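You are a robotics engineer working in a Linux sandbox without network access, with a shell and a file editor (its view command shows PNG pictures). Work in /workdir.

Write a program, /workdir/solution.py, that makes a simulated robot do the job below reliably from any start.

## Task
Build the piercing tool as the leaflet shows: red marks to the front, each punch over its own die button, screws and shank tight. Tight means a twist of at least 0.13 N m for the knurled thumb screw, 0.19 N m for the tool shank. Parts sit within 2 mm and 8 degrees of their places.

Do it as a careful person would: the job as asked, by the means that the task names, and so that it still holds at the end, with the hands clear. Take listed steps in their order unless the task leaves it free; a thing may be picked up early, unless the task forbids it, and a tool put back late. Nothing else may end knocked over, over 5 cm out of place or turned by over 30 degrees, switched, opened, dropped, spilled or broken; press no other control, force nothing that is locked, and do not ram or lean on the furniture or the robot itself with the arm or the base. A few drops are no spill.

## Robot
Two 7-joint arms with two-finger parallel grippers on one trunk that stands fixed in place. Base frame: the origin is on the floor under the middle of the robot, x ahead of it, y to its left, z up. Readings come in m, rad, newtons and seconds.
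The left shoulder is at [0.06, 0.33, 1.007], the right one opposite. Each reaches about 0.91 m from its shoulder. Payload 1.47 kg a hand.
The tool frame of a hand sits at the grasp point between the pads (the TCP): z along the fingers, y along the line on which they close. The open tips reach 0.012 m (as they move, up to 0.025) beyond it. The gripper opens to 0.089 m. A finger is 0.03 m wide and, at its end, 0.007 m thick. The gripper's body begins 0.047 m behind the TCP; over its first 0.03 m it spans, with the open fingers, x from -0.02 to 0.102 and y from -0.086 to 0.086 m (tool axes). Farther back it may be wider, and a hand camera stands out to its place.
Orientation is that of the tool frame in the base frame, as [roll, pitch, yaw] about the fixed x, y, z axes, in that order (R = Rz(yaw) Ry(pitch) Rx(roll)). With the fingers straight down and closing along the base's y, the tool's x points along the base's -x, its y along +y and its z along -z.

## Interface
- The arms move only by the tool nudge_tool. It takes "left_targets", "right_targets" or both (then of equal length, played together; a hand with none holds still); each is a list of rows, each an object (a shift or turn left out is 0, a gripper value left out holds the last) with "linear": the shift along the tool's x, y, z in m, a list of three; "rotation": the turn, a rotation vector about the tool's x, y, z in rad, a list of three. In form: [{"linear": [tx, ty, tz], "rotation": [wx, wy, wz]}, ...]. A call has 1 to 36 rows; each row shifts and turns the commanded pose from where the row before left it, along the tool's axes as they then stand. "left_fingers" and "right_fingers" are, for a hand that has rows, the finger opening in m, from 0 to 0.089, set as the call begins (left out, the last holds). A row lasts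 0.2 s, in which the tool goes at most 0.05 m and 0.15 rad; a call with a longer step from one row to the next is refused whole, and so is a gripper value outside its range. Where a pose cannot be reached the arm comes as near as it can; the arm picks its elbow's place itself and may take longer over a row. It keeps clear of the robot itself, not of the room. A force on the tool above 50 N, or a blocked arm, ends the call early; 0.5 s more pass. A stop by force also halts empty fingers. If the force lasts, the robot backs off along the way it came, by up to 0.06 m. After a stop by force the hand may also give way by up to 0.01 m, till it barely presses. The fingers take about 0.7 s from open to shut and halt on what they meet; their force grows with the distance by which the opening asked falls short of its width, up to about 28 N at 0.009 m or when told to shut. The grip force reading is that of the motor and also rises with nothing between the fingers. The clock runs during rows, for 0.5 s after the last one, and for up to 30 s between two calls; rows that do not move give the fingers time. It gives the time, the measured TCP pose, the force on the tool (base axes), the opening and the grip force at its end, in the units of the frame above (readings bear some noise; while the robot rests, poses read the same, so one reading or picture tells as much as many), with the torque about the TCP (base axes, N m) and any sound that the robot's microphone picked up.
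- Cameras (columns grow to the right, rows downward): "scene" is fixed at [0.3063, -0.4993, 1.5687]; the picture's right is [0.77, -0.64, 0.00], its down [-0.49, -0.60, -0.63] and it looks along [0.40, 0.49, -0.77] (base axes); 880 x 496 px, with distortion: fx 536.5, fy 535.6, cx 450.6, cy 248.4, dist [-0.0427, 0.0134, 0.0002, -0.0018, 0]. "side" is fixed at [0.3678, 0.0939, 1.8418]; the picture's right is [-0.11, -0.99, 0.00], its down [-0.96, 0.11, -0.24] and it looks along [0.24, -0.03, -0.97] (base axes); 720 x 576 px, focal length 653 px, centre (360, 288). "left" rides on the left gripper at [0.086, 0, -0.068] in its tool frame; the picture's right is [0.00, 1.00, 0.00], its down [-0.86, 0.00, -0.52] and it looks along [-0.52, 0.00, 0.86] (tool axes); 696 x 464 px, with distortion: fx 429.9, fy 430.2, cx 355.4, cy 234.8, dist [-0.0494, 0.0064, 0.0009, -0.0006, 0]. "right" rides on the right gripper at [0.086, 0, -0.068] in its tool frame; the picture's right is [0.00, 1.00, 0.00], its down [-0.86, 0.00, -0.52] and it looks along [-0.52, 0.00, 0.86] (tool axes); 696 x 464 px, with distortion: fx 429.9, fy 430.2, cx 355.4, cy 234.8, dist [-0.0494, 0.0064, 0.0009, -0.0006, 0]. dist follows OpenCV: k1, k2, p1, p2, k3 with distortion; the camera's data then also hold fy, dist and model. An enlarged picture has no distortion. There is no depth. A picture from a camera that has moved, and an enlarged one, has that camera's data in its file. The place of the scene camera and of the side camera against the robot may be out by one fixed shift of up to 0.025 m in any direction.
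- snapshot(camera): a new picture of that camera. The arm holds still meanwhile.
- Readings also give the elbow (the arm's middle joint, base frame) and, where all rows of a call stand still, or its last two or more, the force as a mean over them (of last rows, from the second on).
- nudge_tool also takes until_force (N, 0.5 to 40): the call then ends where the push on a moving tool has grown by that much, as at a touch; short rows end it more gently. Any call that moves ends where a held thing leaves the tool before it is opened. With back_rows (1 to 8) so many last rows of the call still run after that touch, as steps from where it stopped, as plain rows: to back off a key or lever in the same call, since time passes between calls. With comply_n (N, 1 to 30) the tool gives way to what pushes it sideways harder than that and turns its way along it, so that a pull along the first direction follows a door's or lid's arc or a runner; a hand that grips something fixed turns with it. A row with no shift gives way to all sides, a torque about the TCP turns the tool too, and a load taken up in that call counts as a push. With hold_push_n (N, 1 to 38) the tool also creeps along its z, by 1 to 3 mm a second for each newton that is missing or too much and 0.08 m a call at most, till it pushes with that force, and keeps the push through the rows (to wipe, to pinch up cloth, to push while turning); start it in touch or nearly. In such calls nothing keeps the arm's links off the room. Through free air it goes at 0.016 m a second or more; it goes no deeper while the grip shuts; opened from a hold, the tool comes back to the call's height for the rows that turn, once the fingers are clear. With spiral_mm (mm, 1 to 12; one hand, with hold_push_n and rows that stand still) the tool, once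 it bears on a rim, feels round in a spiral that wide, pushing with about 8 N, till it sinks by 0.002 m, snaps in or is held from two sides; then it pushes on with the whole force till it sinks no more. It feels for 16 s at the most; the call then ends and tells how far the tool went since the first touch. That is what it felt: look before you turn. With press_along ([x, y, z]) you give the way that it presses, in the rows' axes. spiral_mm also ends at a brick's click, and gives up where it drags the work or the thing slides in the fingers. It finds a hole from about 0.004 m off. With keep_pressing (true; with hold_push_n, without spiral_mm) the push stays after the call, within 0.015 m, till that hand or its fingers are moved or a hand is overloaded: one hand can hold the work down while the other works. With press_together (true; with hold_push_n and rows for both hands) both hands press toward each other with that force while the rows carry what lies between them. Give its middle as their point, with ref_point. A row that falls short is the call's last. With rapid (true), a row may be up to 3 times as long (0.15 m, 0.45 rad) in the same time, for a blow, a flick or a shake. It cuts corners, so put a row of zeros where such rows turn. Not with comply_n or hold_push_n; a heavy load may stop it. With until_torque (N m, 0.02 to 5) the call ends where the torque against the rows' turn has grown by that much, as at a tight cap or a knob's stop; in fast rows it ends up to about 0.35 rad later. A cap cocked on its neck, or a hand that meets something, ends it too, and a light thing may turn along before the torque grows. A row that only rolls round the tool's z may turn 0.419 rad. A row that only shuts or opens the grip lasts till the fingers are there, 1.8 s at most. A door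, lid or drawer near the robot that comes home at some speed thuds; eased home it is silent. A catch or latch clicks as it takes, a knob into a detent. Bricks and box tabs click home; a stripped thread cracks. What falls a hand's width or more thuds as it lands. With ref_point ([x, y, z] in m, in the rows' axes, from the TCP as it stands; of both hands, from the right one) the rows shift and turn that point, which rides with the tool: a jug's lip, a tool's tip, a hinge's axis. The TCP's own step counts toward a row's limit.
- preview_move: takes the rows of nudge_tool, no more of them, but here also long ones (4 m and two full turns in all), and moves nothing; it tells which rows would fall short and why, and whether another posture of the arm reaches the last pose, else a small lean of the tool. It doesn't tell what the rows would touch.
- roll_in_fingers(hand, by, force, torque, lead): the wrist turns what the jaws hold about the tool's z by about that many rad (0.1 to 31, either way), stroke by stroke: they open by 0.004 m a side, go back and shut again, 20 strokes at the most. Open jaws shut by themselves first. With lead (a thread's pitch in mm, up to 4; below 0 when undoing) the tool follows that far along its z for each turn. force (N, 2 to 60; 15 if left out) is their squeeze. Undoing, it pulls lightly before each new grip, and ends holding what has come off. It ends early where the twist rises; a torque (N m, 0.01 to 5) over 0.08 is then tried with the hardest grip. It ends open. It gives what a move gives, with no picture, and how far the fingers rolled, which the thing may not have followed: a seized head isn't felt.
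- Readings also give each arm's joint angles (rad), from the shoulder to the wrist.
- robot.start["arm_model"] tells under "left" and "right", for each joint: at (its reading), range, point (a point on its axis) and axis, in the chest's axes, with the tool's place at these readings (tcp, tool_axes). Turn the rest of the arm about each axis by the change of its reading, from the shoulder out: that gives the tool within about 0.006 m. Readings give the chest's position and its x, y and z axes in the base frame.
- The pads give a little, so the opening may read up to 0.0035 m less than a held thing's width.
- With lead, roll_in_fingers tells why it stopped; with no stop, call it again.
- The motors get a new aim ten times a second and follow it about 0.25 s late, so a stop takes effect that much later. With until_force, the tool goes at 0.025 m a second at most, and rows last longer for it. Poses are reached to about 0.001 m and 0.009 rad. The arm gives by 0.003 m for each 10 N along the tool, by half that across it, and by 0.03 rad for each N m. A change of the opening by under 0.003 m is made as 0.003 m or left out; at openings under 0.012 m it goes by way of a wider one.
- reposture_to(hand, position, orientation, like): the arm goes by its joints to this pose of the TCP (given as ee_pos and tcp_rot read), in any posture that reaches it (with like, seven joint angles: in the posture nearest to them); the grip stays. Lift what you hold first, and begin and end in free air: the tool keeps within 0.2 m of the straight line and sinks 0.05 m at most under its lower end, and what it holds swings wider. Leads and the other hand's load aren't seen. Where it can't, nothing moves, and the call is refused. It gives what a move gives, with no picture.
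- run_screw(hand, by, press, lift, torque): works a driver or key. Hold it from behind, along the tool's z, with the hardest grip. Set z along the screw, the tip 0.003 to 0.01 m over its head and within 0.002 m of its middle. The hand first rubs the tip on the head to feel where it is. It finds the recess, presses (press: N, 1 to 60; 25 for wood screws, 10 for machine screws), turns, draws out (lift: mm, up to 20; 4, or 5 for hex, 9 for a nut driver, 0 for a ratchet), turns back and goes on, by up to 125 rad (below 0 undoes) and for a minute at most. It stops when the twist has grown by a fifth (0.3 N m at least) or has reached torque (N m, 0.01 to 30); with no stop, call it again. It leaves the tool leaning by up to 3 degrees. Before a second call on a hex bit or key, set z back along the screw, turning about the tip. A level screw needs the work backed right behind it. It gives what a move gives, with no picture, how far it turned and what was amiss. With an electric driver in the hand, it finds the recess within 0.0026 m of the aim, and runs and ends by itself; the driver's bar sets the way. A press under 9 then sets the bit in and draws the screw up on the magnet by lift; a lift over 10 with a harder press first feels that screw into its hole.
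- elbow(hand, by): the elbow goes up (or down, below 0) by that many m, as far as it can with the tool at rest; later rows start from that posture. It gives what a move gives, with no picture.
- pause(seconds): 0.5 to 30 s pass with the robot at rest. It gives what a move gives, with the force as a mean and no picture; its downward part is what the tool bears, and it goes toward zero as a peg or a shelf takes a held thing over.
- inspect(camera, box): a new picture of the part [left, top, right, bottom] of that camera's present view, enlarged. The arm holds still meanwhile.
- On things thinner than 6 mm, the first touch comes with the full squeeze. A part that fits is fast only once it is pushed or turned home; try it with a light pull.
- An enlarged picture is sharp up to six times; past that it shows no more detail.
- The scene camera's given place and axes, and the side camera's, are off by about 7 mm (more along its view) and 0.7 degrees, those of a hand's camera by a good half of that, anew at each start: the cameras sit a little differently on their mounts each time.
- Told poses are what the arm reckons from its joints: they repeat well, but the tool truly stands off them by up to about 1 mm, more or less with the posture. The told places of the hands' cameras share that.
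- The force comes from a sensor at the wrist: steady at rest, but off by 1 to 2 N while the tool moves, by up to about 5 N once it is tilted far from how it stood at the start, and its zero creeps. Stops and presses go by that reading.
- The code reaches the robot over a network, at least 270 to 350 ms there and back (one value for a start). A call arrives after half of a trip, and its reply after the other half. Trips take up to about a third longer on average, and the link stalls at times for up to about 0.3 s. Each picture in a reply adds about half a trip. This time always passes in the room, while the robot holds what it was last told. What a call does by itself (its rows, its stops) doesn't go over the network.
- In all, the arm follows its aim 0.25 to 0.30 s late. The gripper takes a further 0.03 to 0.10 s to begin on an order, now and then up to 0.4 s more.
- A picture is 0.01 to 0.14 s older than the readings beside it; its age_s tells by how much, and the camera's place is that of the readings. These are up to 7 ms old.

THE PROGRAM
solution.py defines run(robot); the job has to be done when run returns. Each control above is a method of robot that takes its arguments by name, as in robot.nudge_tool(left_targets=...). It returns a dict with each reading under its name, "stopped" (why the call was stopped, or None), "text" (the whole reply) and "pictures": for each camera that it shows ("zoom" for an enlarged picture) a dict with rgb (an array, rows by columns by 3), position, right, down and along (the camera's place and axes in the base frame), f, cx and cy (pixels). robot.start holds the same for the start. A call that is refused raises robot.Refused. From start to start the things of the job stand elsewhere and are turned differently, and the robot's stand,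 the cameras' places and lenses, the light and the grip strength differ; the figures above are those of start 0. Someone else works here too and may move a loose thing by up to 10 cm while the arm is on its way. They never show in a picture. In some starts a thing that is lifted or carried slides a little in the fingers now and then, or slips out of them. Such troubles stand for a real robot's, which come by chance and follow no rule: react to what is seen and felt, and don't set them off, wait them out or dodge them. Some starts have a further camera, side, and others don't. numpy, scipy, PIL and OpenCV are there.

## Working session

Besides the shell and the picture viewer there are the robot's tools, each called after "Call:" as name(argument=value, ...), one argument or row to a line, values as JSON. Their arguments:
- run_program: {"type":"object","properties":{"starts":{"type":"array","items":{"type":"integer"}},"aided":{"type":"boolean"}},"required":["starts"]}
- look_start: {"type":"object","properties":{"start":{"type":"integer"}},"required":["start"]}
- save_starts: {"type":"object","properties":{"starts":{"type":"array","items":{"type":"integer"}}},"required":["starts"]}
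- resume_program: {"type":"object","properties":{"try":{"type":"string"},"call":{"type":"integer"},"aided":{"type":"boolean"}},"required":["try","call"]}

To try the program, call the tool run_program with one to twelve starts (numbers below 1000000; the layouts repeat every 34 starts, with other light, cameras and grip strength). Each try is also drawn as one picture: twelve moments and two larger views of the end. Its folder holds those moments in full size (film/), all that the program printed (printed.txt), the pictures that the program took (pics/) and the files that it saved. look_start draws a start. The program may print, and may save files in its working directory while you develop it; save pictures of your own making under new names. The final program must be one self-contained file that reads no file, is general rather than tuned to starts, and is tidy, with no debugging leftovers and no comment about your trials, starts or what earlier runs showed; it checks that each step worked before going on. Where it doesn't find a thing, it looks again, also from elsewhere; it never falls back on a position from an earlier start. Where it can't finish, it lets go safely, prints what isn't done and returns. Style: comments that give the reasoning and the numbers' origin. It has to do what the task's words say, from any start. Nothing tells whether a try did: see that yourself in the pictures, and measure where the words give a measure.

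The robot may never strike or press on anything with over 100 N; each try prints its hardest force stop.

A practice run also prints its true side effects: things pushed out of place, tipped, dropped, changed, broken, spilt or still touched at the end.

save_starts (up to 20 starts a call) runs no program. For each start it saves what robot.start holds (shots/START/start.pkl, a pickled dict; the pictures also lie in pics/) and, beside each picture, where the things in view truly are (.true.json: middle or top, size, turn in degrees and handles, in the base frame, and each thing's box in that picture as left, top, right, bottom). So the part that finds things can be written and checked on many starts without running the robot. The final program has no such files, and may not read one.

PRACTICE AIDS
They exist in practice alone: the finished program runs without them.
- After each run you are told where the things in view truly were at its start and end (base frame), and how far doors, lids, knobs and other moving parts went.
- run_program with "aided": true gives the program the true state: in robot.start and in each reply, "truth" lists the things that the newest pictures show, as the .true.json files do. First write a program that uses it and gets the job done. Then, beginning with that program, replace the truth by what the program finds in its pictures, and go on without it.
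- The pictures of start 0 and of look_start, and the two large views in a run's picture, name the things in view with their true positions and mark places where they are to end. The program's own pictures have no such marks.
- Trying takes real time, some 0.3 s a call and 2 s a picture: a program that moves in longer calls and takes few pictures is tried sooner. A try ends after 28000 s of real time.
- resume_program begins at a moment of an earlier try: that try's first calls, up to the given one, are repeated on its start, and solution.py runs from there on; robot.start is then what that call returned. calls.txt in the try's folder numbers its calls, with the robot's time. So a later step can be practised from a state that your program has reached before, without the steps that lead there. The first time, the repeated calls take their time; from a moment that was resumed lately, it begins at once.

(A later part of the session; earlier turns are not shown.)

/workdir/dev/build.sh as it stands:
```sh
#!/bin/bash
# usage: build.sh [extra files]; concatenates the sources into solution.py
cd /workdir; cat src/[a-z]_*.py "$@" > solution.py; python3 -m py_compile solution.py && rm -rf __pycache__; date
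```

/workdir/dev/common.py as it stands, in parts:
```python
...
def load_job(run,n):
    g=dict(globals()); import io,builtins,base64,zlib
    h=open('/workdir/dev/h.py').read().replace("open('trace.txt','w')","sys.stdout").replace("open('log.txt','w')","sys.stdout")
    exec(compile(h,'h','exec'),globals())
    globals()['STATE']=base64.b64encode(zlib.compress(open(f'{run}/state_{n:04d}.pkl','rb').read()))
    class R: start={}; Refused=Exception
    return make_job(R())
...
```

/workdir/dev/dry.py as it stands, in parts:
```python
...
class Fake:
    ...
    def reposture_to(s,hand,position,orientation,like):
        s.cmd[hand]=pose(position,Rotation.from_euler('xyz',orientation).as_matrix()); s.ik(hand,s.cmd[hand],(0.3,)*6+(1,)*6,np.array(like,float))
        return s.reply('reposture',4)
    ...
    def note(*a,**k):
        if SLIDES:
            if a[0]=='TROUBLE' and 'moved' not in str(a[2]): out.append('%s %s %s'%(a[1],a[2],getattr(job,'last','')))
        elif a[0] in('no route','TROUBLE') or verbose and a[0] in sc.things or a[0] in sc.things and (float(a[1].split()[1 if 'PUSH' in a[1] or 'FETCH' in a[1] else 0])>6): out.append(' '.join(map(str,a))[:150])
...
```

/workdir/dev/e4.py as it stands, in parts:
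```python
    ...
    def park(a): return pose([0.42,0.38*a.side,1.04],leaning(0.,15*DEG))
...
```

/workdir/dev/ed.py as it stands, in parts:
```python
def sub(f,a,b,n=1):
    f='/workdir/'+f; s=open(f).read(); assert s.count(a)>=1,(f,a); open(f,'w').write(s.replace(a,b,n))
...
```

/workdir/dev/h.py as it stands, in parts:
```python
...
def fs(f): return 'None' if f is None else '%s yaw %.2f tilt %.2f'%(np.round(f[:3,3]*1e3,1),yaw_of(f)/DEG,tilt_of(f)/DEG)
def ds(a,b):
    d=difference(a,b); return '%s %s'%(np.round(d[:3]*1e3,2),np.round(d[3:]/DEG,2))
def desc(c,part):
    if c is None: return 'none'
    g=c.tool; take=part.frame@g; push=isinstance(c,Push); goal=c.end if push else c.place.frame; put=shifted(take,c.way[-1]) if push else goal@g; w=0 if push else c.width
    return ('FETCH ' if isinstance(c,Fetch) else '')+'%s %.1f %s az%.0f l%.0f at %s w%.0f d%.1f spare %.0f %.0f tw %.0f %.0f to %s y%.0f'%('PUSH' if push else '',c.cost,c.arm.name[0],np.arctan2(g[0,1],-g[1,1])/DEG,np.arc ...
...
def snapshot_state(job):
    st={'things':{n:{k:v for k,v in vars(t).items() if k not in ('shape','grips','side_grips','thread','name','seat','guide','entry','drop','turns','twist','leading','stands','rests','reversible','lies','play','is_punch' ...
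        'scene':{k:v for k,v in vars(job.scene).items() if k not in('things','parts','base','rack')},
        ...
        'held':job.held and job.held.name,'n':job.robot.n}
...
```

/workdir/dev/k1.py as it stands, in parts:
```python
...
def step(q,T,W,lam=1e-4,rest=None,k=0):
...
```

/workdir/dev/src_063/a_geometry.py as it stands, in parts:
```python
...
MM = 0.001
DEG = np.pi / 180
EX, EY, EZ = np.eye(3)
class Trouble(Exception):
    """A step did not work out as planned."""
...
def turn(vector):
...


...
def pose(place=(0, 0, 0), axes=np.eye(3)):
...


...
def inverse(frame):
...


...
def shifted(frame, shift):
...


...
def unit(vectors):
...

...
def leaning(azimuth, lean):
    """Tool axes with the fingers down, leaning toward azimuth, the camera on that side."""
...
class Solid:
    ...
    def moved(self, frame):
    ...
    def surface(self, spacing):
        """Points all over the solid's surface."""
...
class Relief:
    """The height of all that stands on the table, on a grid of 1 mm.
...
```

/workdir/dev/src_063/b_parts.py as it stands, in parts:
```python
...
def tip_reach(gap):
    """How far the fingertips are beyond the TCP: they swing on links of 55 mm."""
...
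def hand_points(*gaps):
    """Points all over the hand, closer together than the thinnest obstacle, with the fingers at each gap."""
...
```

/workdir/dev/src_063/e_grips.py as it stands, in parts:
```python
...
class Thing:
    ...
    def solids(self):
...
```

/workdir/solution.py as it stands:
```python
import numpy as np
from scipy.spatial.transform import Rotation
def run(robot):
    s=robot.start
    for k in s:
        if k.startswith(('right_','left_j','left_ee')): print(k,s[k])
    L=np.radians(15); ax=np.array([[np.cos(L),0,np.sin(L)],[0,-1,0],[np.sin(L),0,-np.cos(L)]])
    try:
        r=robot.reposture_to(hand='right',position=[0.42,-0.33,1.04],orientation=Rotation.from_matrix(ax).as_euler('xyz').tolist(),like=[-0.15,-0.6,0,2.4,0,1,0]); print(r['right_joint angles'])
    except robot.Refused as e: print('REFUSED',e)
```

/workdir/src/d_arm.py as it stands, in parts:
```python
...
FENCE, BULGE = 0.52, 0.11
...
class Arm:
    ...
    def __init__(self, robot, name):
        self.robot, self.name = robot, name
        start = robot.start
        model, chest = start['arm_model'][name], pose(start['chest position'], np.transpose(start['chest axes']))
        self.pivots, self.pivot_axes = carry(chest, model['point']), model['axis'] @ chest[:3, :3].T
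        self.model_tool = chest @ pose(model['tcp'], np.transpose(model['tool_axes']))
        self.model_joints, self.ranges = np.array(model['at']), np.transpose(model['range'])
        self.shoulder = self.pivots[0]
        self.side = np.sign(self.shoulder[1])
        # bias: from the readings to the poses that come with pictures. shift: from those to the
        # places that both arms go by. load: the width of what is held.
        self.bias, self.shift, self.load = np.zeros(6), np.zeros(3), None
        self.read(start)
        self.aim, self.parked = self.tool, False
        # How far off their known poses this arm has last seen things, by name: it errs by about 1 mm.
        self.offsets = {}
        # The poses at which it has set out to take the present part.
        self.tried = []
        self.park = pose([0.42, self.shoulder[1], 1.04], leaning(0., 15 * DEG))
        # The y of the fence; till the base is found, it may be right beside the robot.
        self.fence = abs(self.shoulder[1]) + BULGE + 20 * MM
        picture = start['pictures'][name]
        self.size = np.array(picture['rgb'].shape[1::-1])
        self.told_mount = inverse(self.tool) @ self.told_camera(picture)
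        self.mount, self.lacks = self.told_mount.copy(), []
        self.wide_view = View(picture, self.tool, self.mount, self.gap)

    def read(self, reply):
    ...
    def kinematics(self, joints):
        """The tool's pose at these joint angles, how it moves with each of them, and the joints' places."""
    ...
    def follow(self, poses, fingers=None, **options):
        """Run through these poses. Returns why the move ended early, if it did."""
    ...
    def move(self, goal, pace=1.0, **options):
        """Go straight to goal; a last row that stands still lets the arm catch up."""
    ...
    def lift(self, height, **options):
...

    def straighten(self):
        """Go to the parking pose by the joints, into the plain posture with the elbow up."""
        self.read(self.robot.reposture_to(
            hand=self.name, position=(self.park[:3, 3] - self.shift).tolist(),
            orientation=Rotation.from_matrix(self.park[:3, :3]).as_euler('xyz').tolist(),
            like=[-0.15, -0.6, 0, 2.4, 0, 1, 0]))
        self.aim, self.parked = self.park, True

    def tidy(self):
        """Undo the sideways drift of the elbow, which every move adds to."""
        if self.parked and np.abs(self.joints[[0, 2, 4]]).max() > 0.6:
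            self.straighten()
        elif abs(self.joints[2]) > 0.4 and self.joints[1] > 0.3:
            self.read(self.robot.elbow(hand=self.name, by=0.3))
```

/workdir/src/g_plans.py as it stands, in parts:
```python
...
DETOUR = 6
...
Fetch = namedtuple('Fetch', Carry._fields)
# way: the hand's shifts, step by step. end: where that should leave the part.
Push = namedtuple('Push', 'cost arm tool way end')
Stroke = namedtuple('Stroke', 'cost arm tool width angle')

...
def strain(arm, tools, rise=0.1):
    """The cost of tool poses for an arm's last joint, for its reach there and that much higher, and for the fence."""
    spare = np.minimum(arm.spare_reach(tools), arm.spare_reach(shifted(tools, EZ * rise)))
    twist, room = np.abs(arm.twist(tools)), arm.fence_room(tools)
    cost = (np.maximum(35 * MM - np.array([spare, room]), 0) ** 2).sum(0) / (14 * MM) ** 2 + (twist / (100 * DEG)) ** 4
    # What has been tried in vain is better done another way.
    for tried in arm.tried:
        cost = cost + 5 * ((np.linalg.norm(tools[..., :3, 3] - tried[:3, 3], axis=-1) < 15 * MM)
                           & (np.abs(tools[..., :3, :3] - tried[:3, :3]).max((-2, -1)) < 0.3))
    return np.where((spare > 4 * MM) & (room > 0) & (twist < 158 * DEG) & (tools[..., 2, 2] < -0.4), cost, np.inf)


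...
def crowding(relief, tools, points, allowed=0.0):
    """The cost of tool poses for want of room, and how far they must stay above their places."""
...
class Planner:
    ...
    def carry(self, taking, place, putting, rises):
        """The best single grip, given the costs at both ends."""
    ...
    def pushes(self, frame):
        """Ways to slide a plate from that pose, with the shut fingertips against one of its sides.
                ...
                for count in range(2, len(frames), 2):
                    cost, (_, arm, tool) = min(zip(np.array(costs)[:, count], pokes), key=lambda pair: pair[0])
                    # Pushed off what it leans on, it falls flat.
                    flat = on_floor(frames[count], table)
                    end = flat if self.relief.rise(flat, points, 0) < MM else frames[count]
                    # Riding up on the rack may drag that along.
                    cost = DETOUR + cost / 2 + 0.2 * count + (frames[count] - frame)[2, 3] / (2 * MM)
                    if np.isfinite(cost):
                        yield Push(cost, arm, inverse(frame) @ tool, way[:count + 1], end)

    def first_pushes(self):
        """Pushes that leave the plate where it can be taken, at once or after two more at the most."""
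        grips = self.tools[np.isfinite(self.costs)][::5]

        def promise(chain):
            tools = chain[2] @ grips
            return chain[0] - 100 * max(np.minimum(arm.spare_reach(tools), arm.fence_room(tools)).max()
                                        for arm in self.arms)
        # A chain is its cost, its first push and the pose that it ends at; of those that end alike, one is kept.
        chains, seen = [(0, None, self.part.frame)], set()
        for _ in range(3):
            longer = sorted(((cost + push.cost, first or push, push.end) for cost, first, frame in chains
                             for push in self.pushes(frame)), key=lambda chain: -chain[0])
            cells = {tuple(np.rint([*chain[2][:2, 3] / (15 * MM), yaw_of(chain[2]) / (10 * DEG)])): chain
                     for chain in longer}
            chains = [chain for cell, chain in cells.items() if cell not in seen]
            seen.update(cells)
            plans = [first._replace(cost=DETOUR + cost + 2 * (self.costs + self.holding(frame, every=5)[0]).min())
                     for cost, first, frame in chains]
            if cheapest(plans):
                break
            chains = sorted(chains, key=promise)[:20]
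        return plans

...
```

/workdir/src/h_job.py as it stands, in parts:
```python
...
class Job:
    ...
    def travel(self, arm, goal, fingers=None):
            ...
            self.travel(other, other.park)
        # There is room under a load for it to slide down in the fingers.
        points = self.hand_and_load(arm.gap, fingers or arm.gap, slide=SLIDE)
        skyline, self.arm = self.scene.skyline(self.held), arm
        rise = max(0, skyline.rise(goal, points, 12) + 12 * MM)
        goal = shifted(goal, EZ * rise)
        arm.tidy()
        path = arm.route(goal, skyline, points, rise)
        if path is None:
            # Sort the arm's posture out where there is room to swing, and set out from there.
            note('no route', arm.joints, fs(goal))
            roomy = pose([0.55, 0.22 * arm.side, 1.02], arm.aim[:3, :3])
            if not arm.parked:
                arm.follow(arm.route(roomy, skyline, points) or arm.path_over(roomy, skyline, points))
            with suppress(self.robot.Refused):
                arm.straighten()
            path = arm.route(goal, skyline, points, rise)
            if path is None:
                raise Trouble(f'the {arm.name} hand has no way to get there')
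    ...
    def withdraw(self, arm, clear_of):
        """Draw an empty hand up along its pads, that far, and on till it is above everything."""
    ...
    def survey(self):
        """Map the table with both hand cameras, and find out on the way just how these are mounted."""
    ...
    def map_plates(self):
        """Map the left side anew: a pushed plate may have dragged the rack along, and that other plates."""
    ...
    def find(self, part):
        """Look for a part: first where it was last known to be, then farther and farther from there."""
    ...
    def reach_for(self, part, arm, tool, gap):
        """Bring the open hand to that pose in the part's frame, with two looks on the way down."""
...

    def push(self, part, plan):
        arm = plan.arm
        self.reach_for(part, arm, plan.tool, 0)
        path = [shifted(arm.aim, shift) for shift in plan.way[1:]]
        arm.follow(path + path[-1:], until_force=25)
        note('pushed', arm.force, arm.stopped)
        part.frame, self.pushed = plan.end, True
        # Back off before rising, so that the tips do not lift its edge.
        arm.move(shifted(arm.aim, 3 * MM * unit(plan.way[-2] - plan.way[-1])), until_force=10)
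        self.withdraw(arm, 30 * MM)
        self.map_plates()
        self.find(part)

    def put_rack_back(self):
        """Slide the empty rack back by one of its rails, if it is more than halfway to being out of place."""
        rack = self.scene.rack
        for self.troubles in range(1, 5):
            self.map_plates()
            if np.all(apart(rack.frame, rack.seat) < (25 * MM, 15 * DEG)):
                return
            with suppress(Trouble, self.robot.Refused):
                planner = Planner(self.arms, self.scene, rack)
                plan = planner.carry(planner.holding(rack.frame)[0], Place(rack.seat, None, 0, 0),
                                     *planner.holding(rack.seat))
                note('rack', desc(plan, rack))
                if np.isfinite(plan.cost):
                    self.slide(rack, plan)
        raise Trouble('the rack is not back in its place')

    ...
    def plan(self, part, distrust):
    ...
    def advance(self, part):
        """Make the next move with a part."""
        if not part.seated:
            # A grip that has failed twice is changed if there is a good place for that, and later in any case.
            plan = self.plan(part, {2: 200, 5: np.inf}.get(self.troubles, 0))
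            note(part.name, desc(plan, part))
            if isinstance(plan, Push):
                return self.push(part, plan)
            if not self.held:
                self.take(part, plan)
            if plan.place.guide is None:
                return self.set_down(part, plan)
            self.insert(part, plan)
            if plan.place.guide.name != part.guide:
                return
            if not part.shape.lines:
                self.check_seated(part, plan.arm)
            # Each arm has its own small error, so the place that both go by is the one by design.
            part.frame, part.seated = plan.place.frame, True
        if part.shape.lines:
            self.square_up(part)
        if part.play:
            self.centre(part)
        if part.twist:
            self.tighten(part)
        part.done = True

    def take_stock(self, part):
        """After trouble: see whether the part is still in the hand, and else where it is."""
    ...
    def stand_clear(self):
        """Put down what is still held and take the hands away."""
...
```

```bash
cd /workdir && cp -r src dev/src_066 && cat > /tmp/ed1.py <<'EOF'
exec(open('/workdir/dev/ed.py').read())
between('src/d_arm.py','''    def straighten(self):''','''    def tidy(self):''','''    def reposture(self, goal, like, splits=3):
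        """Go to goal by the joints. A way that swings far out or sinks is refused, and is then taken in halves."""
        try:
            self.read(self.robot.reposture_to(
                hand=self.name, position=(goal[:3, 3] - self.shift).tolist(),
                orientation=Rotation.from_matrix(goal[:3, :3]).as_euler('xyz').tolist(), like=like.tolist()))
            self.aim = self.tool
        except self.robot.Refused:
            if not splits:
                raise
            between = (self.joints + like) / 2
            halfway = self.kinematics(between)[0]
            self.reposture(shifted(halfway, EZ * max(self.park[2, 3] - halfway[2, 3], 0)), between, splits - 1)
            self.reposture(goal, like, splits - 1)

    def straighten(self):
        """Go to the parking pose in the plain posture, with the elbow up."""
        self.parked = False
        self.reposture(self.park, np.array([-0.15, -0.6, 0, 2.4, 0, 1, 0]))
        self.parked = not self.stopped

''')
sub('src/d_arm.py','''# The poses at which it has set out to take the present part.''','''# The poses at which it has set out to take the present part, or to which it has found no way.''')
sub('src/g_plans.py','''np.linalg.norm(tools[..., :3, 3] - tried[:3, 3], axis=-1)''','''np.linalg.norm(tools[..., :2, 3] - tried[:2, 3], axis=-1)''')
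sub('src/h_job.py','''            if path is None:
                raise Trouble(f'the {arm.name} hand has no way''','''            if path is None:
                arm.tried.append(goal)
                raise Trouble(f'the {arm.name} hand has no way''')
sub('src/g_plans.py','''# way: the hand's shifts, step by step. end: where that should leave the part.
Push = namedtuple('Push', 'cost arm tool way end')
''','''# way: the hand's motion in the room, step by step. end: where that should leave the part.
Push = namedtuple('Push', 'cost arm tool gap way end')
# The same, with the fingertips bearing down on the part.
Drag = namedtuple('Drag', Push._fields)
''')
sub('src/g_plans.py','''yield Push(cost, arm, inverse(frame) @ tool, way[:count + 1], end)
''','''yield Push(cost, arm, inverse(frame) @ tool, 0, pose(way[1:count + 1]), end)

    def presses(self, frame):
        """Ways to stand both fingertips on a plate's top, as far apart as it allows: tools, gaps and costs by arm."""
        body = self.part.shape.solids[0]
        azimuths, leans, x, y = np.array([*product(AZIMUTHS, np.array([20, 35, 45, 53]) * DEG,
                                                   (-0.55, 0, 0.55), (-0.5, 0, 0.5))]).T
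        axes, points = leaning(azimuths, leans), np.c_[x, y, x * 0 + 1] * body.half
        # The tips' outer edges stay 5 mm inside the outline.
        spread = ((body.half - np.abs(points) - 5 * MM) / (np.abs(axes[:, :, 1]) + 1e-9))[:, :2].min(1)
        gaps = np.minimum(np.floor((2 * spread - 12 * MM) / (15 * MM)) * 15 * MM, OPEN)
        corners = np.c_[x * 0 - 15.5 * MM, x * 0, tip_reach(gaps) + 1.5 * MM]
        tools = frame @ body.frame @ pose(points - (axes @ corners[..., None])[..., 0], axes)
        costs = np.array([strain(arm, tools) for arm in self.arms]) + np.where(gaps > 0, 0, np.inf)
        stud = Relief([solid.moved(frame) for solid in self.part.shape.solids[1:]], 0.0)
        for gap in np.unique(gaps[np.isfinite(costs).any(0)]):
            chosen = np.isfinite(costs).any(0) & (gaps == gap)
            costs[:, chosen] += np.maximum(*[crowding(relief, tools[chosen], hand_points(gap))[0]
                                             for relief in (self.relief, stud)])
        chosen = np.isfinite(costs).any(0)
        return tools[chosen], gaps[chosen], costs[:, chosen]

    def drags(self, frame):
        """Ways to draw a plate over the table under the fingertips; unlike a push, that can also bring it nearer.

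        The table holds it back at its corners. The tips have half as much hold again,
        but turn it by a shorter lever.
        """
        body, (tools, gaps, pressing) = self.part.shape.solids[0], self.presses(frame)
        points, radius = body.surface(6 * MM) + 3 * MM * EZ, np.hypot(*body.half[:2])
        front, left = self.scene.base.frame[:2, 3] + [-0.17, FENCE - 30 * MM]
        left = max(left, carry(frame, points)[:, 1].max() + MM)
        steps, motions = np.arange(1, 13)[:, None], [(0 * EX, -5 * DEG), (0 * EX, 5 * DEG)]
        motions += product(turn(np.outer(AZIMUTHS[::3], EZ)) @ EX * 10 * MM, np.array([0, -2, 2, -5, 5]) * DEG)
        for shift, spin in motions * bool(len(tools)):
            ways = pose(frame[:3, 3] + steps * shift, turn(steps * spin * EZ)) @ pose(-frame[:3, 3])
            frames = ways @ frame
            inside = (frames[:, 0, 3] > front) & ((frames[:, 1, :3] @ points.T).max(1) + frames[:, 1, 3] < left)
            sliding = np.maximum.accumulate(crowding(self.relief, frames, points)[0] + np.where(inside, 0, np.inf))
            grip = (np.hypot(np.linalg.norm(shift), spin * radius ** 2 / (gaps / 2 + 3 * MM))
                    / np.hypot(np.linalg.norm(shift), spin * radius))
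            hands = ways[:, None] @ tools
            costs = np.maximum.accumulate([[strain(arm, row, 30 * MM) for arm in self.arms] for row in hands])
            costs = np.maximum(costs, pressing) + np.where(grip < 1.5, 4 * grip, np.inf)
            for count in np.flatnonzero(np.isfinite(sliding + costs.min((1, 2))) & (steps[:, 0] % 2 == 0)):
                arm, best = np.unravel_index(costs[count].argmin(), pressing.shape)
                passing = crowding(self.relief, hands[:count + 1, best], hand_points(gaps[best]))[0].max()
                cost = DETOUR + (costs[count].min() + passing) / 2 + sliding[count] + 0.1 * count
                if np.isfinite(cost):
                    yield Drag(cost, self.arms[arm], inverse(frame) @ tools[best], gaps[best], ways[:count + 1],
                               frames[count])

    def slides(self, frame):
        """A plate that lies flat on the table is dragged if that can be done, and any other is pushed."""
        flat = carry(frame, self.part.shape.solids[0].surface(np.inf))[:, 2].max() < self.scene.table + 17 * MM
        return flat and list(self.drags(frame)) or self.pushes(frame)
''')
sub('src/g_plans.py','for push in self.pushes(frame)), key','for push in self.slides(frame)), key')
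between('src/h_job.py','''    def push(self, part, plan):''','''    def put_rack_back''','''    def push(self, part, plan):
        arm = plan.arm
        self.reach_for(part, arm, plan.tool, plan.gap)
        start, path = arm.aim, list(plan.way @ arm.aim)
        part.frame, self.pushed = plan.end, True
        if isinstance(plan, Drag):
            # The rows that stand still let the force build up; 15 N is three times the heaviest plate's weight.
            arm.follow([start] * 5 + path + path[-1:] * 2, hold_push_n=15, press_along=(-start[2, :3]).tolist())
            note('dragged', arm.force, arm.stopped, ds(path[-1], arm.tool), fs(plan.end))
        else:
            arm.follow(path + path[-1:], until_force=25)
            note('pushed', arm.force, arm.stopped, fs(plan.end))
            # Back off before rising, so that the tips do not lift its edge.
            arm.move(shifted(arm.aim, 3 * MM * unit((path[-2] - path[-1])[:3, 3])), until_force=10)
        self.withdraw(arm, 30 * MM)
        self.map_plates()
        self.find(part)

''')
sub('src/h_job.py','isinstance(plan, Push)','isinstance(plan, (Push, Drag))')
sub('dev/h.py',"push=isinstance(c,Push); goal=c.end if push else c.place.frame; put=shifted(take,c.way[-1]) if push else goal@g; w=0 if push else c.width","push=isinstance(c,(Push,Drag)); goal=c.end if push else c.place.frame; put=c.way[-1]@take if push else goal@g; w=c.gap if push else c.width")
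EOF
python3 /tmp/ed1.py; sed -n 36,66p src/a_geometry.py; export OMP_NUM_THREADS=1; (timeout 500 python3 dev/dry.py 22 8 19 5 > /tmp/a.txt 2>&1 & timeout 500 python3 dev/dry.py 0 1 10 11 15 > /tmp/b.txt 2>&1; wait); cat /tmp/a.txt /tmp/b.txt | grep -E "done|FAILED|PUSH|route|TROUB|Error|line" | sed 's/{.*}//' | cut -c1-170
```

```text
def turn(vector):
    return Rotation.from_rotvec(vector).as_matrix()


def turn_vector(matrix):
    return Rotation.from_matrix(matrix).as_rotvec()


def pose(place=(0, 0, 0), axes=np.eye(3)):
    place, axes = np.asarray(place, float), np.asarray(axes, float)
    result = np.zeros(np.broadcast_shapes(place.shape[:-1], axes.shape[:-2]) + (4, 4))
    result[..., :3, :3], result[..., :3, 3], result[..., 3, 3] = axes, place, 1
    return result


def at_mm(x=0, y=0, z=0, yaw=0):
    return pose(np.array([x, y, z]) * MM, turn(EZ * yaw))


def inverse(frame):
    axes = np.swapaxes(frame[..., :3, :3], -1, -2)
    return pose(-(axes @ frame[..., :3, 3:])[..., 0], axes)


def carry(frame, points):
    """Points given in a frame, in the coordinates that the frame is given in."""
    return np.asarray(points) @ frame[:3, :3].T + frame[:3, 3]


def shifted(frame, shift):
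22 done t 1149  ymax [-0.15 -0.14] [] cpu 32
    die plate PUSH 27.7 l az80 l53 at [ 1 -6 26] w89 d0.0 spare 27 44 tw 43 -65 to [850 549 739] y59
    die plate PUSH 18.2 l az60 l45 at [ 5  9 25] w75 d0.0 spare 46 33 tw -26 -58 to [850 509 739] y79
    no route [ 2.18 -0.9  -2.    2.17  0.1   0.09 -1.31] [706.6  98.7 931.8] yaw 70.00 tilt 130.00
8 done t 1143  ymax [-0.17 -0.13] [] cpu 30
    no route [ 2.4  -0.7  -2.1   2.4   0.18 -0.27 -1.  ] [703.1 166.6 887.9] yaw 40.00 tilt 135.00
    stripper plate PUSH 27.9 l az-100 l53 at [-1  6 25] w89 d0.0 spare 51 23 tw 38 -57 to [891 512 739] y-130
    stripper plate PUSH 17.9 l az-120 l53 at [-4 -7 25] w75 d0.0 spare 29 53 tw -20 -58 to [856 492 739] y-110
19 done t 1105  ymax [-0.11 -0.12] [] cpu 23
    no route [ 0.54  0.38 -0.24  1.95  0.12  0.82  0.5 ] [ 420.   329.8 1040. ] yaw 0.00 tilt 165.00
    stripper plate PUSH 21.7 r az-100 l35 at [ -2 -12  22] w89 d0.0 spare 7 21 tw 28 -52 to [ 829 -118  739] y-117
    no route [ 0.52  0.88  0.15  1.51  1.58 -0.66 -1.1 ] [833.9 -17.7 860.6] yaw 3.00 tilt 145.00
    no route [ 0.55  0.21  0.09  1.81 -0.5   0.74  0.94] [ 420.   329.8 1040. ] yaw 0.00 tilt 165.00
5 done t 984  ymax [-0.11 -0.14] [] cpu 15
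    punch holder PUSH 21.0 l az98 l70 at [ 35 -26  18] w0 d0.0 spare 75 31 tw 6 6 to [924 412 739] y5
0 done t 1045  ymax [-0.13 -0.15] [] cpu 17
    die plate PUSH 18.2 l az80 l35 at [ 2 26 23] w89 d0.0 spare 36 59 tw -14 -49 to [798 185 739] y35
1 done t 1011  ymax [-0.15 -0.16] [] cpu 15
    die plate PUSH 15.0 l az-15 l20 at [ 84 -12   2] w0 d0.0 spare 52 94 tw 20 21 to [682 203 739] y78
10 done t 1096  ymax [-0.19 -0.14] [] cpu 19
    punch holder PUSH 16.3 l az-85 l63 at [-35  27  15] w0 d0.0 spare 77 32 tw 7 7 to [897 429 739] y-173
11 done t 1075  ymax [-0.17 -0.15] [] cpu 21
    stripper plate PUSH 20.6 l az75 l43 at [75 -7 18] w0 d0.0 spare 62 149 tw -38 -33 to [764 479 739] y-7
15 done t 1022  ymax [-0.15 -0.16] [] cpu 16
    die plate PUSH 16.0 l az-66 l35 at [ 82 -31   5] w0 d0.0 spare 57 49 tw -7 -16 to [779 169 739] y113
```

```bash
cd /workdir && cat > dev/e26.py <<'EOF'
@guarded
def run(job):
    job.survey(); snapshot_state(job); sc=job.scene
    for part in sc.parts:
        if not part.is_plate: continue
        for k in range(6):
            try:
                plan=job.plan(part,0)
                if not isinstance(plan,(Push,Drag)):
                    if k: note(part.name,desc(plan,part))
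                    break
                note(part.name,desc(plan,part),fs(part.frame)); job.push(part,plan)
            except Trouble as t:
                note('TROUBLE',part.name,t); job.take_stock(part)
    job.stand_clear()
EOF
dev/build.sh dev/h.py dev/e26.py
```

```text
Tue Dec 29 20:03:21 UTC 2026
```

Call:
run_program(
  starts=[22,8,19],
  aided=true,
)

```text
start 22: the program ran to its end; ended at 268 s after 94 calls; force stops 0; side effects: none; picture: runs/072_start22/film.png
truly, at the start (base frame, m): packing plate middle [0.569, 0.489, 0.761], turned -112.0 degrees; die plate middle [0.91, 0.445, 0.746], turned -91.0 degrees; stripper plate middle [0.808, 0.257, 0.746], turned -27.0 degrees; punch holder middle [0.741, 0.484, 0.773], turned 90.0 degrees; backing plate middle [0.55, 0.083, 0.762], turned -102.0 degrees; round die button middle [0.611, -0.068, 0.77], turned -102.0 degrees; round punch middle [0.669, -0.08, 0.772], turned -102.0 degrees; square die button middle [0.601, -0.117, 0.77], turned -102.0 degrees; square punch middle [0.659, -0.129, 0.772], turned -102.0 degrees; oblong die button middle [0.591, -0.166, 0.77], turned -102.0 degrees; oblong punch middle [0.648, -0.178, 0.772], turned -102.0 degrees; triangular die button middle [0.58, -0.215, 0.77], turned -102.0 degrees; triangular punch middle [0.638, -0.227, 0.772], turned -102.0 degrees; dowel pin middle [0.723, -0.092, 0.769], turned -102.0 degrees; die spring middle [0.781, -0.104, 0.792], turned -102.0 degrees; dowel pin middle [0.712, -0.141, 0.769], turned -102.0 degrees
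truly, at the end (base frame, m): packing plate middle [0.569, 0.489, 0.761], turned -112.0 degrees; die plate middle [0.844, 0.505, 0.746], turned -10.0 degrees; stripper plate middle [0.808, 0.257, 0.746], turned -27.0 degrees; punch holder middle [0.741, 0.484, 0.773], turned 90.0 degrees; backing plate middle [0.55, 0.083, 0.762], turned -102.0 degrees; round die button middle [0.611, -0.068, 0.77], turned -102.0 degrees; round punch middle [0.669, -0.08, 0.772], turned -102.0 degrees; square die button middle [0.601, -0.117, 0.77], turned -102.0 degrees; square punch middle [0.659, -0.129, 0.772], turned -102.0 degrees; oblong die button middle [0.591, -0.166, 0.77], turned -102.0 degrees; oblong punch middle [0.648, -0.178, 0.772], turned -102.0 degrees; triangular die button middle [0.58, -0.215, 0.77], turned -102.0 degrees; triangular punch middle [0.638, -0.227, 0.772], turned -102.0 degrees; dowel pin middle [0.723, -0.092, 0.769], turned -102.0 degrees; die spring middle [0.781, -0.104, 0.792], turned -102.0 degrees; dowel pin middle [0.712, -0.141, 0.769], turned -102.0 degrees

start 8: the program ran to its end; ended at 270 s after 95 calls; force stops 0; side effects: none; picture: runs/072_start8/film.png
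truly, at the start (base frame, m): packing plate middle [0.553, 0.427, 0.761], turned -98.0 degrees; die plate middle [0.638, 0.414, 0.764], turned -98.0 degrees; stripper plate middle [0.891, 0.412, 0.746], turned 90.0 degrees; punch holder middle [0.74, 0.471, 0.771], turned 75.0 degrees; backing plate middle [0.561, 0.101, 0.762], turned -82.0 degrees; round die button middle [0.596, -0.134, 0.77], turned -84.0 degrees; round punch middle [0.655, -0.128, 0.772], turned -84.0 degrees; square die button middle [0.602, -0.184, 0.77], turned -84.0 degrees; square punch middle [0.66, -0.178, 0.772], turned -84.0 degrees; oblong die button middle [0.607, -0.234, 0.77], turned -84.0 degrees; oblong punch middle [0.666, -0.228, 0.772], turned -84.0 degrees; triangular die button middle [0.612, -0.284, 0.77], turned -84.0 degrees; triangular punch middle [0.671, -0.277, 0.772], turned -84.0 degrees; dowel pin middle [0.71, -0.122, 0.769], turned -84.0 degrees; die spring middle [0.769, -0.116, 0.792], turned -84.0 degrees; dowel pin middle [0.715, -0.172, 0.769], turned -84.0 degrees
truly, at the end (base frame, m): packing plate middle [0.553, 0.427, 0.761], turned -98.0 degrees; die plate middle [0.638, 0.414, 0.764], turned -98.0 degrees; stripper plate middle [0.857, 0.489, 0.746], turned 156.0 degrees; punch holder middle [0.74, 0.471, 0.771], turned 75.0 degrees; backing plate middle [0.561, 0.101, 0.762], turned -82.0 degrees; round die button middle [0.596, -0.134, 0.77], turned -84.0 degrees; round punch middle [0.655, -0.128, 0.772], turned -84.0 degrees; square die button middle [0.602, -0.184, 0.77], turned -84.0 degrees; square punch middle [0.66, -0.178, 0.772], turned -84.0 degrees; oblong die button middle [0.607, -0.234, 0.77], turned -84.0 degrees; oblong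 punch middle [0.666, -0.228, 0.772], turned -84.0 degrees; triangular die button middle [0.612, -0.284, 0.77], turned -84.0 degrees; triangular punch middle [0.671, -0.277, 0.772], turned -84.0 degrees; dowel pin middle [0.71, -0.122, 0.769], turned -84.0 degrees; die spring middle [0.769, -0.116, 0.792], turned -84.0 degrees; dowel pin middle [0.715, -0.172, 0.769], turned -84.0 degrees

start 19: the program ran to its end; ended at 201 s after 68 calls; force stops 0; side effects: none; picture: runs/072_start19/film.png
truly, at the start (base frame, m): packing plate middle [0.588, 0.274, 0.761], turned -92.0 degrees; die plate middle [0.712, 0.263, 0.764], turned 97.0 degrees; stripper plate middle [0.829, -0.018, 0.746], turned 103.0 degrees; punch holder middle [0.842, 0.216, 0.775], turned 91.0 degrees; backing plate middle [0.564, 0.009, 0.762], turned -115.0 degrees; round die button middle [0.584, -0.271, 0.77], turned -77.0 degrees; round punch middle [0.641, -0.258, 0.772], turned -77.0 degrees; square die button middle [0.595, -0.32, 0.77], turned -77.0 degrees; square punch middle [0.652, -0.306, 0.772], turned -77.0 degrees; oblong die button middle [0.607, -0.369, 0.77], turned -77.0 degrees; oblong punch middle [0.664, -0.355, 0.772], turned -77.0 degrees; triangular die button middle [0.618, -0.417, 0.77], turned -77.0 degrees; triangular punch middle [0.676, -0.404, 0.772], turned -77.0 degrees; dowel pin middle [0.694, -0.245, 0.769], turned -77.0 degrees; die spring middle [0.753, -0.231, 0.792], turned -77.0 degrees; dowel pin middle [0.706, -0.294, 0.769], turned -77.0 degrees
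truly, at the end (base frame, m): packing plate middle [0.588, 0.274, 0.761], turned -92.0 degrees; die plate middle [0.712, 0.263, 0.764], turned 97.0 degrees; stripper plate middle [0.831, 0.019, 0.746], turned 123.0 degrees; punch holder middle [0.842, 0.216, 0.775], turned 91.0 degrees; backing plate middle [0.564, 0.009, 0.762], turned -115.0 degrees; round die button middle [0.584, -0.271, 0.77], turned -77.0 degrees; round punch middle [0.641, -0.258, 0.772], turned -77.0 degrees; square die button middle [0.595, -0.32, 0.77], turned -77.0 degrees; square punch middle [0.652, -0.306, 0.772], turned -77.0 degrees; oblong die button middle [0.607, -0.369, 0.77], turned -77.0 degrees; oblong punch middle [0.664, -0.355, 0.772], turned -77.0 degrees; triangular die button middle [0.618, -0.417, 0.77], turned -77.0 degrees; triangular punch middle [0.676, -0.404, 0.772], turned -77.0 degrees; dowel pin middle [0.694, -0.245, 0.769], turned -77.0 degrees; die spring middle [0.753, -0.231, 0.792], turned -77.0 degrees; dowel pin middle [0.706, -0.294, 0.769], turned -77.0 degrees
```

```bash
cd /workdir && for R in $(ls -d runs/* | tail -3); do echo $R; grep -vE "^[0-9]+ (suspect|sure|wide|seen|  truth)" $R/log.txt | cut -c1-200; grep -B1 -A1 hold_push $R/trace.txt | sed 's/{.*}//' | cut -c1-200; done
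```

```text
runs/072_start19
39 stripper plate PUSH 22.2 r az-80 l45 at [ 2  4 24] w89 d0.0 spare 48 27 tw -1 -34 to [829  22 738] y-147 [829.3 -18.5 737.7] yaw 102.84 tilt 0.13
46 down [ 0.38 -0.81 -0.21] [ 0.21 -0.12 -0.07] [ 1.  -0.2 -0.5] None
47 dragged [-2.8 -5.9 15.4] None [0.19 7.31 2.5 ] [-1.85  1.14 -0.62] [829.3  21.5 737.7] yaw 122.84 tilt 0.13
58 mapped [-0.55 -0.3   0.  ] [-0.   -0.    0.36] [588.  273.5 755.8] yaw -92.09 tilt 0.60 [712.8 262.2 755.6] yaw 96.57 tilt 0.54 [831.9  18.2 737.5] yaw 123.44 tilt 1.34 [843.1 218.5 756.7] yaw 91.0
67 found 0.92 [831.3  18.  738.6] yaw 123.03 tilt 0.38
67 stripper plate  10.4 l az180 l45 at [ 4  0 14] w56 d0.0 spare 24 174 tw 57 -52 to [ 566 -141  739] y-105
68 END
46 123.2 nudge r 3  [817.2 -21.  771. ] [ 0.27  1.18  0.12  1.15 -0.44  0.05  0.3 ] F [ 1.  -0.2 -0.5] T [0.06 0.03 0.07] gap 0.0889 
47 126.2 nudge r 11  [825.3  10.4 769.1] [ 0.08  1.39  0.62  0.92 -0.53  0.22 -0.28] F [-2.8 -5.9 15.4] T [-0.55 -0.35 -0.08] gap 0.0893 
48 128.9 nudge r 9  [820.1  15.  826.9] [ 0.04  1.25  0.66  1.01 -0.5   0.3  -0.27] F [ 1.4 -1.4 -0.2] T [0.17 0.12 0.2 ] gap 0.0889 
runs/072_start22
39 die plate PUSH 27.6 l az80 l53 at [ 1 -6 26] w89 d0.0 spare 27 44 tw 43 -65 to [851 549 739] y59 [910.5 445.1 738.7] yaw -90.81 tilt 0.34
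45 down [ 0.29 -0.17 -0.51] [-0.21  0.05  0.18] [0.  0.3 1.4] None
46 dragged [-0.2  1.4 14.9] None [-1.14  2.16  3.25] [-1.03  0.56 -0.98] [850.5 549.1 738.7] yaw -30.81 tilt 0.34
57 mapped [ 0.12 -0.13 -0.  ] [0.   0.   0.09] [569.2 489.3 755.3] yaw -111.64 tilt 0.45 [843.6 548.5 738.8] yaw -27.69 tilt 0.47 [808.6 257.4 738. ] yaw -27.10 tilt 0.34 [740.7 481.6 754.7] yaw 90.29
66 found 0.93 [843.7 548.5 738.6] yaw -27.51 tilt 0.66
66 die plate PUSH 18.0 l az60 l45 at [ 5  9 25] w75 d0.0 spare 49 32 tw -31 -61 to [844 509 739] y82 [843.7 548.5 738.6] yaw -27.51 tilt 0.66
72 down [ 0.44 -0.21  0.3 ] [ 0.16 -0.05 -0.1 ] [0.1 0.  0.5] None
73 dragged [-1.7 -1.6 14.9] None [-1.16  5.66  1.18] [-0.81  0.77 -0.19] [843.7 508.5 738.6] yaw -7.51 tilt 0.66
84 mapped [ 0.04 -0.14 -0.  ] [-0.    0.    0.13] [569.3 489.6 755.9] yaw -111.99 tilt 1.17 [843.8 505.4 738.9] yaw -9.76 tilt 0.34 [808.6 257.5 737.8] yaw -27.09 tilt 0.42 [740.7 482.  754.2] yaw 90.
93 found 0.92 [843.9 504.8 739.2] yaw -9.58 tilt 0.82
93 die plate  8.6 l az0 l35 at [ 7  0 10] w56 d0.0 spare 38 350 tw 33 4 to [557 350 739] y90
94 END
45 114.3 nudge l 3  [895.  445.4 772.4] [-0.42  1.36  0.55  0.97  0.1   0.07 -0.8 ] F [0.  0.3 1.4] T [-0.03  0.07 -0.03] gap 0.0888 
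46 118.9 nudge l 19  [845.8 535.9 769.2] [ 0.38  1.57 -1.12  1.06  0.77  0.31  0.71] F [-0.2  1.4 14.9] T [-0.34 -0.5   0.05] gap 0.0896 
47 121.6 nudge l 9  [843.2 535.4 828.2] [ 0.42  1.44 -1.13  1.14  0.72  0.38  0.63] F [ 0.2 -0.1 -0.1] T [ 0.03 -0.01  0.02] gap 0.0888 
--
72 194.2 nudge l 3  [842.5 547.8 776. ] [ 0.11  1.24 -0.55  1.16  0.43  0.14  0.26] F [0.1 0.  0.5] T [-0.02  0.03  0.  ] gap 0.0747 
73 197.7 nudge l 11  [847.3 503.7 774.2] [ 0.33  1.44 -0.96  0.98  0.44  0.49  0.88] F [-1.7 -1.6 14.9] T [ 0.   -0.01  0.11] gap 0.0757 
74 199.7 nudge l 9  [843.3 506.1 775.8] [ 0.34  1.41 -0.94  1.02  0.44  0.48  0.85] F [-0.7  0.5  1.6] T [-0.05 -0.04 -0.02] gap 0.0747 stopped in row 2 (left hand): the held thing left the tool; the 
runs/072_start8
39 stripper plate PUSH 27.8 l az-100 l53 at [-1  6 25] w89 d0.0 spare 50 22 tw 39 -56 to [891 512 738] y-130 [891.2 411.7 738.4] yaw 89.52 tilt 0.53
46 down [ 0.01  0.01 -0.25] [-0.17  0.44  0.19] [-0.8 -0.5  0.6] None
47 dragged [ 0.1 -5.  16.2] None [-1.38  9.89 -0.11] [-1.26  1.06 -0.47] [891.2 511.7 738.4] yaw 139.52 tilt 0.53
58 mapped [-0.22  0.02  0.  ] [0.   0.   0.34] [553.2 426.4 755.1] yaw -98.49 tilt 0.80 [638.2 414.4 756. ] yaw -97.92 tilt 0.87 [892.3 506.7 738.8] yaw 138.99 tilt 1.86 [740.2 467.8 753.2] yaw 74.65 
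67 found 0.89 [891.9 506.7 738.8] yaw 138.46 tilt 0.33
67 stripper plate PUSH 17.9 l az-120 l53 at [-4 -7 25] w75 d0.0 spare 29 54 tw -17 -57 to [857 487 739] y-112 [891.9 506.7 738.8] yaw 138.46 tilt 0.33
73 down [ 0.38  0.28 -0.41] [ 0.15 -0.13 -0.06] [-0.5 -0.3  0.6] None
74 dragged [ 2.2  0.4 15. ] None [1.15 4.   2.43] [-0.91  1.41 -0.29] [857.3 486.7 738.8] yaw 158.46 tilt 0.33
85 mapped [0.08 0.21 0.  ] [0.   0.   0.42] [553.5 426.2 755.8] yaw -98.21 tilt 0.46 [638.2 414.2 756.2] yaw -97.88 tilt 1.24 [857.8 488.7 738.7] yaw 156.37 tilt 1.34 [740.3 467.4 753.6] yaw 74.66 til
94 found 0.89 [857.3 489.  738.8] yaw 156.31 tilt 0.34
94 stripper plate  10.8 l az180 l40 at [-8  0 13] w56 d0.0 spare 26 358 tw 53 -5 to [556 310 739] y-90
95 END
46 115.6 nudge l 3  [876.  411.6 771.5] [-0.42  1.26  0.54  1.19  0.13 -0.09 -0.79] F [-0.8 -0.5  0.6] T [-0.02 -0.12  0.05] gap 0.0888 
47 119.8 nudge l 17  [887.4 491.7 770.3] [ 0.29  1.61 -1.07  0.83  0.72  0.29  0.64] F [ 0.1 -5.  16.2] T [-0.38 -0.33 -0.01] gap 0.0901 
48 121.5 nudge l 9  [881.1 500.6 777.8] [ 0.3   1.57 -1.06  0.89  0.71  0.31  0.6 ] F [-0.8  0.  -0.3] T [-0.03 -0.12 -0.01] gap 0.0888 stopped in row 4 (left hand): the held thing left the tool; the 
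--
73 195.9 nudge l 3  [887.1 504.7 774.6] [-0.02  1.33 -0.29  0.98  0.35 -0.06  0.01] F [-0.5 -0.3  0.6] T [-0.02 -0.13  0.06] gap 0.0748 
74 199.0 nudge l 11  [858.  481.8 773.7] [ 0.41  1.46 -0.93  1.15  0.62  0.11  0.58] F [ 2.2  0.4 15. ] T [-0.16 -0.39 -0.09] gap 0.0752 
75 201.8 nudge l 9  [854.5 484.  828.5] [ 0.44  1.32 -0.92  1.24  0.59  0.17  0.51] F [-0.9  0.  -0.5] T [-0.01 -0.15 -0.02] gap 0.0743 
```

```bash
cd /workdir && cat > /tmp/ed1.py <<'EOF'
exec(open('/workdir/dev/ed.py').read())
sub('src/h_job.py','''            note('dragged', arm.force, arm.stopped, ds(path[-1], arm.tool), fs(plan.end))
''','''            note('dragged', arm.force, arm.stopped, ds(path[-1], arm.tool), fs(plan.end))
            # The robot may take the plate for a load that it loses, and stop this move.
            arm.lift(15 * MM)
''')
EOF
python3 /tmp/ed1.py; python3 - <<'EOF'
import glob,re
seen=set()
for f in sorted(glob.glob('/workdir/runs/0[2-7]*/log.txt')):
    L=open(f).read().split('\n'); init={}
    for i,l in enumerate(L):
        m=re.match(r'\d+ (\w+ (?:plate|holder)) (\[.*tilt [\d.]+)$',l)
        if m: init.setdefault(m[1],m[2])
        m=re.match(r'\d+ TROUBLE (.*) it is not where it was',l)
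        if m:
            nx=next((x for x in L[i:i+60] if ' found ' in x),'')
            print(f.split('/')[-2],m[1],'|',init.get(m[1],''),'->',nx[nx.find('found'):][:70])
EOF
```

```text
035_start4 square die button |  -> 
049_start8 tool shank |  -> found 0.57 [ 745.2 -171.9  763.1] yaw 89.45 tilt 0.20
050_start39 stripper plate | [784.  311.  753.2] yaw -61.36 tilt 14.24 -> found 0.87 [803.5 226.9 738.3] yaw -56.79 tilt 0.37
050_start44 punch holder | [866.7 421.7 749.5] yaw 84.29 tilt 28.97 -> found 0.89 [906.9 386.9 739.2] yaw 82.26 tilt 0.11
050_start45 die plate | [703.7 192.3 738. ] yaw -22.33 tilt 1.60 -> found 0.9 [650.8 220.1 738.4] yaw -20.43 tilt 0.58
050_start45 punch holder | [826.4 146.7 737.2] yaw 90.21 tilt 0.18 -> found 0.84 [823.9 134.2 739.6] yaw 90.32 tilt 0.96
052_start35 die plate | [716.7 181.1 741.6] yaw -14.88 tilt 11.30 -> found 0.82 [716.1 181.6 743.9] yaw -15.04 tilt 10.01
052_start41 square die button |  -> found 0.63 [ 597.5 -184.1  763.8] yaw -98.75 tilt 0.71
056_start43 packing plate | [664.1 326.7 755.2] yaw -96.08 tilt 0.84 -> found 0.78 [632.2 210.4 738.9] yaw -159.95 tilt 0.82
057_start37 punch holder | [770.7 212.  737.9] yaw 14.88 tilt 0.25 -> found 0.89 [742.3 201.8 739. ] yaw 14.93 tilt 0.19
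057_start50 square die button |  -> found 0.69 [ 591.2 -217.   763.4] yaw -108.54 tilt 0.69
```

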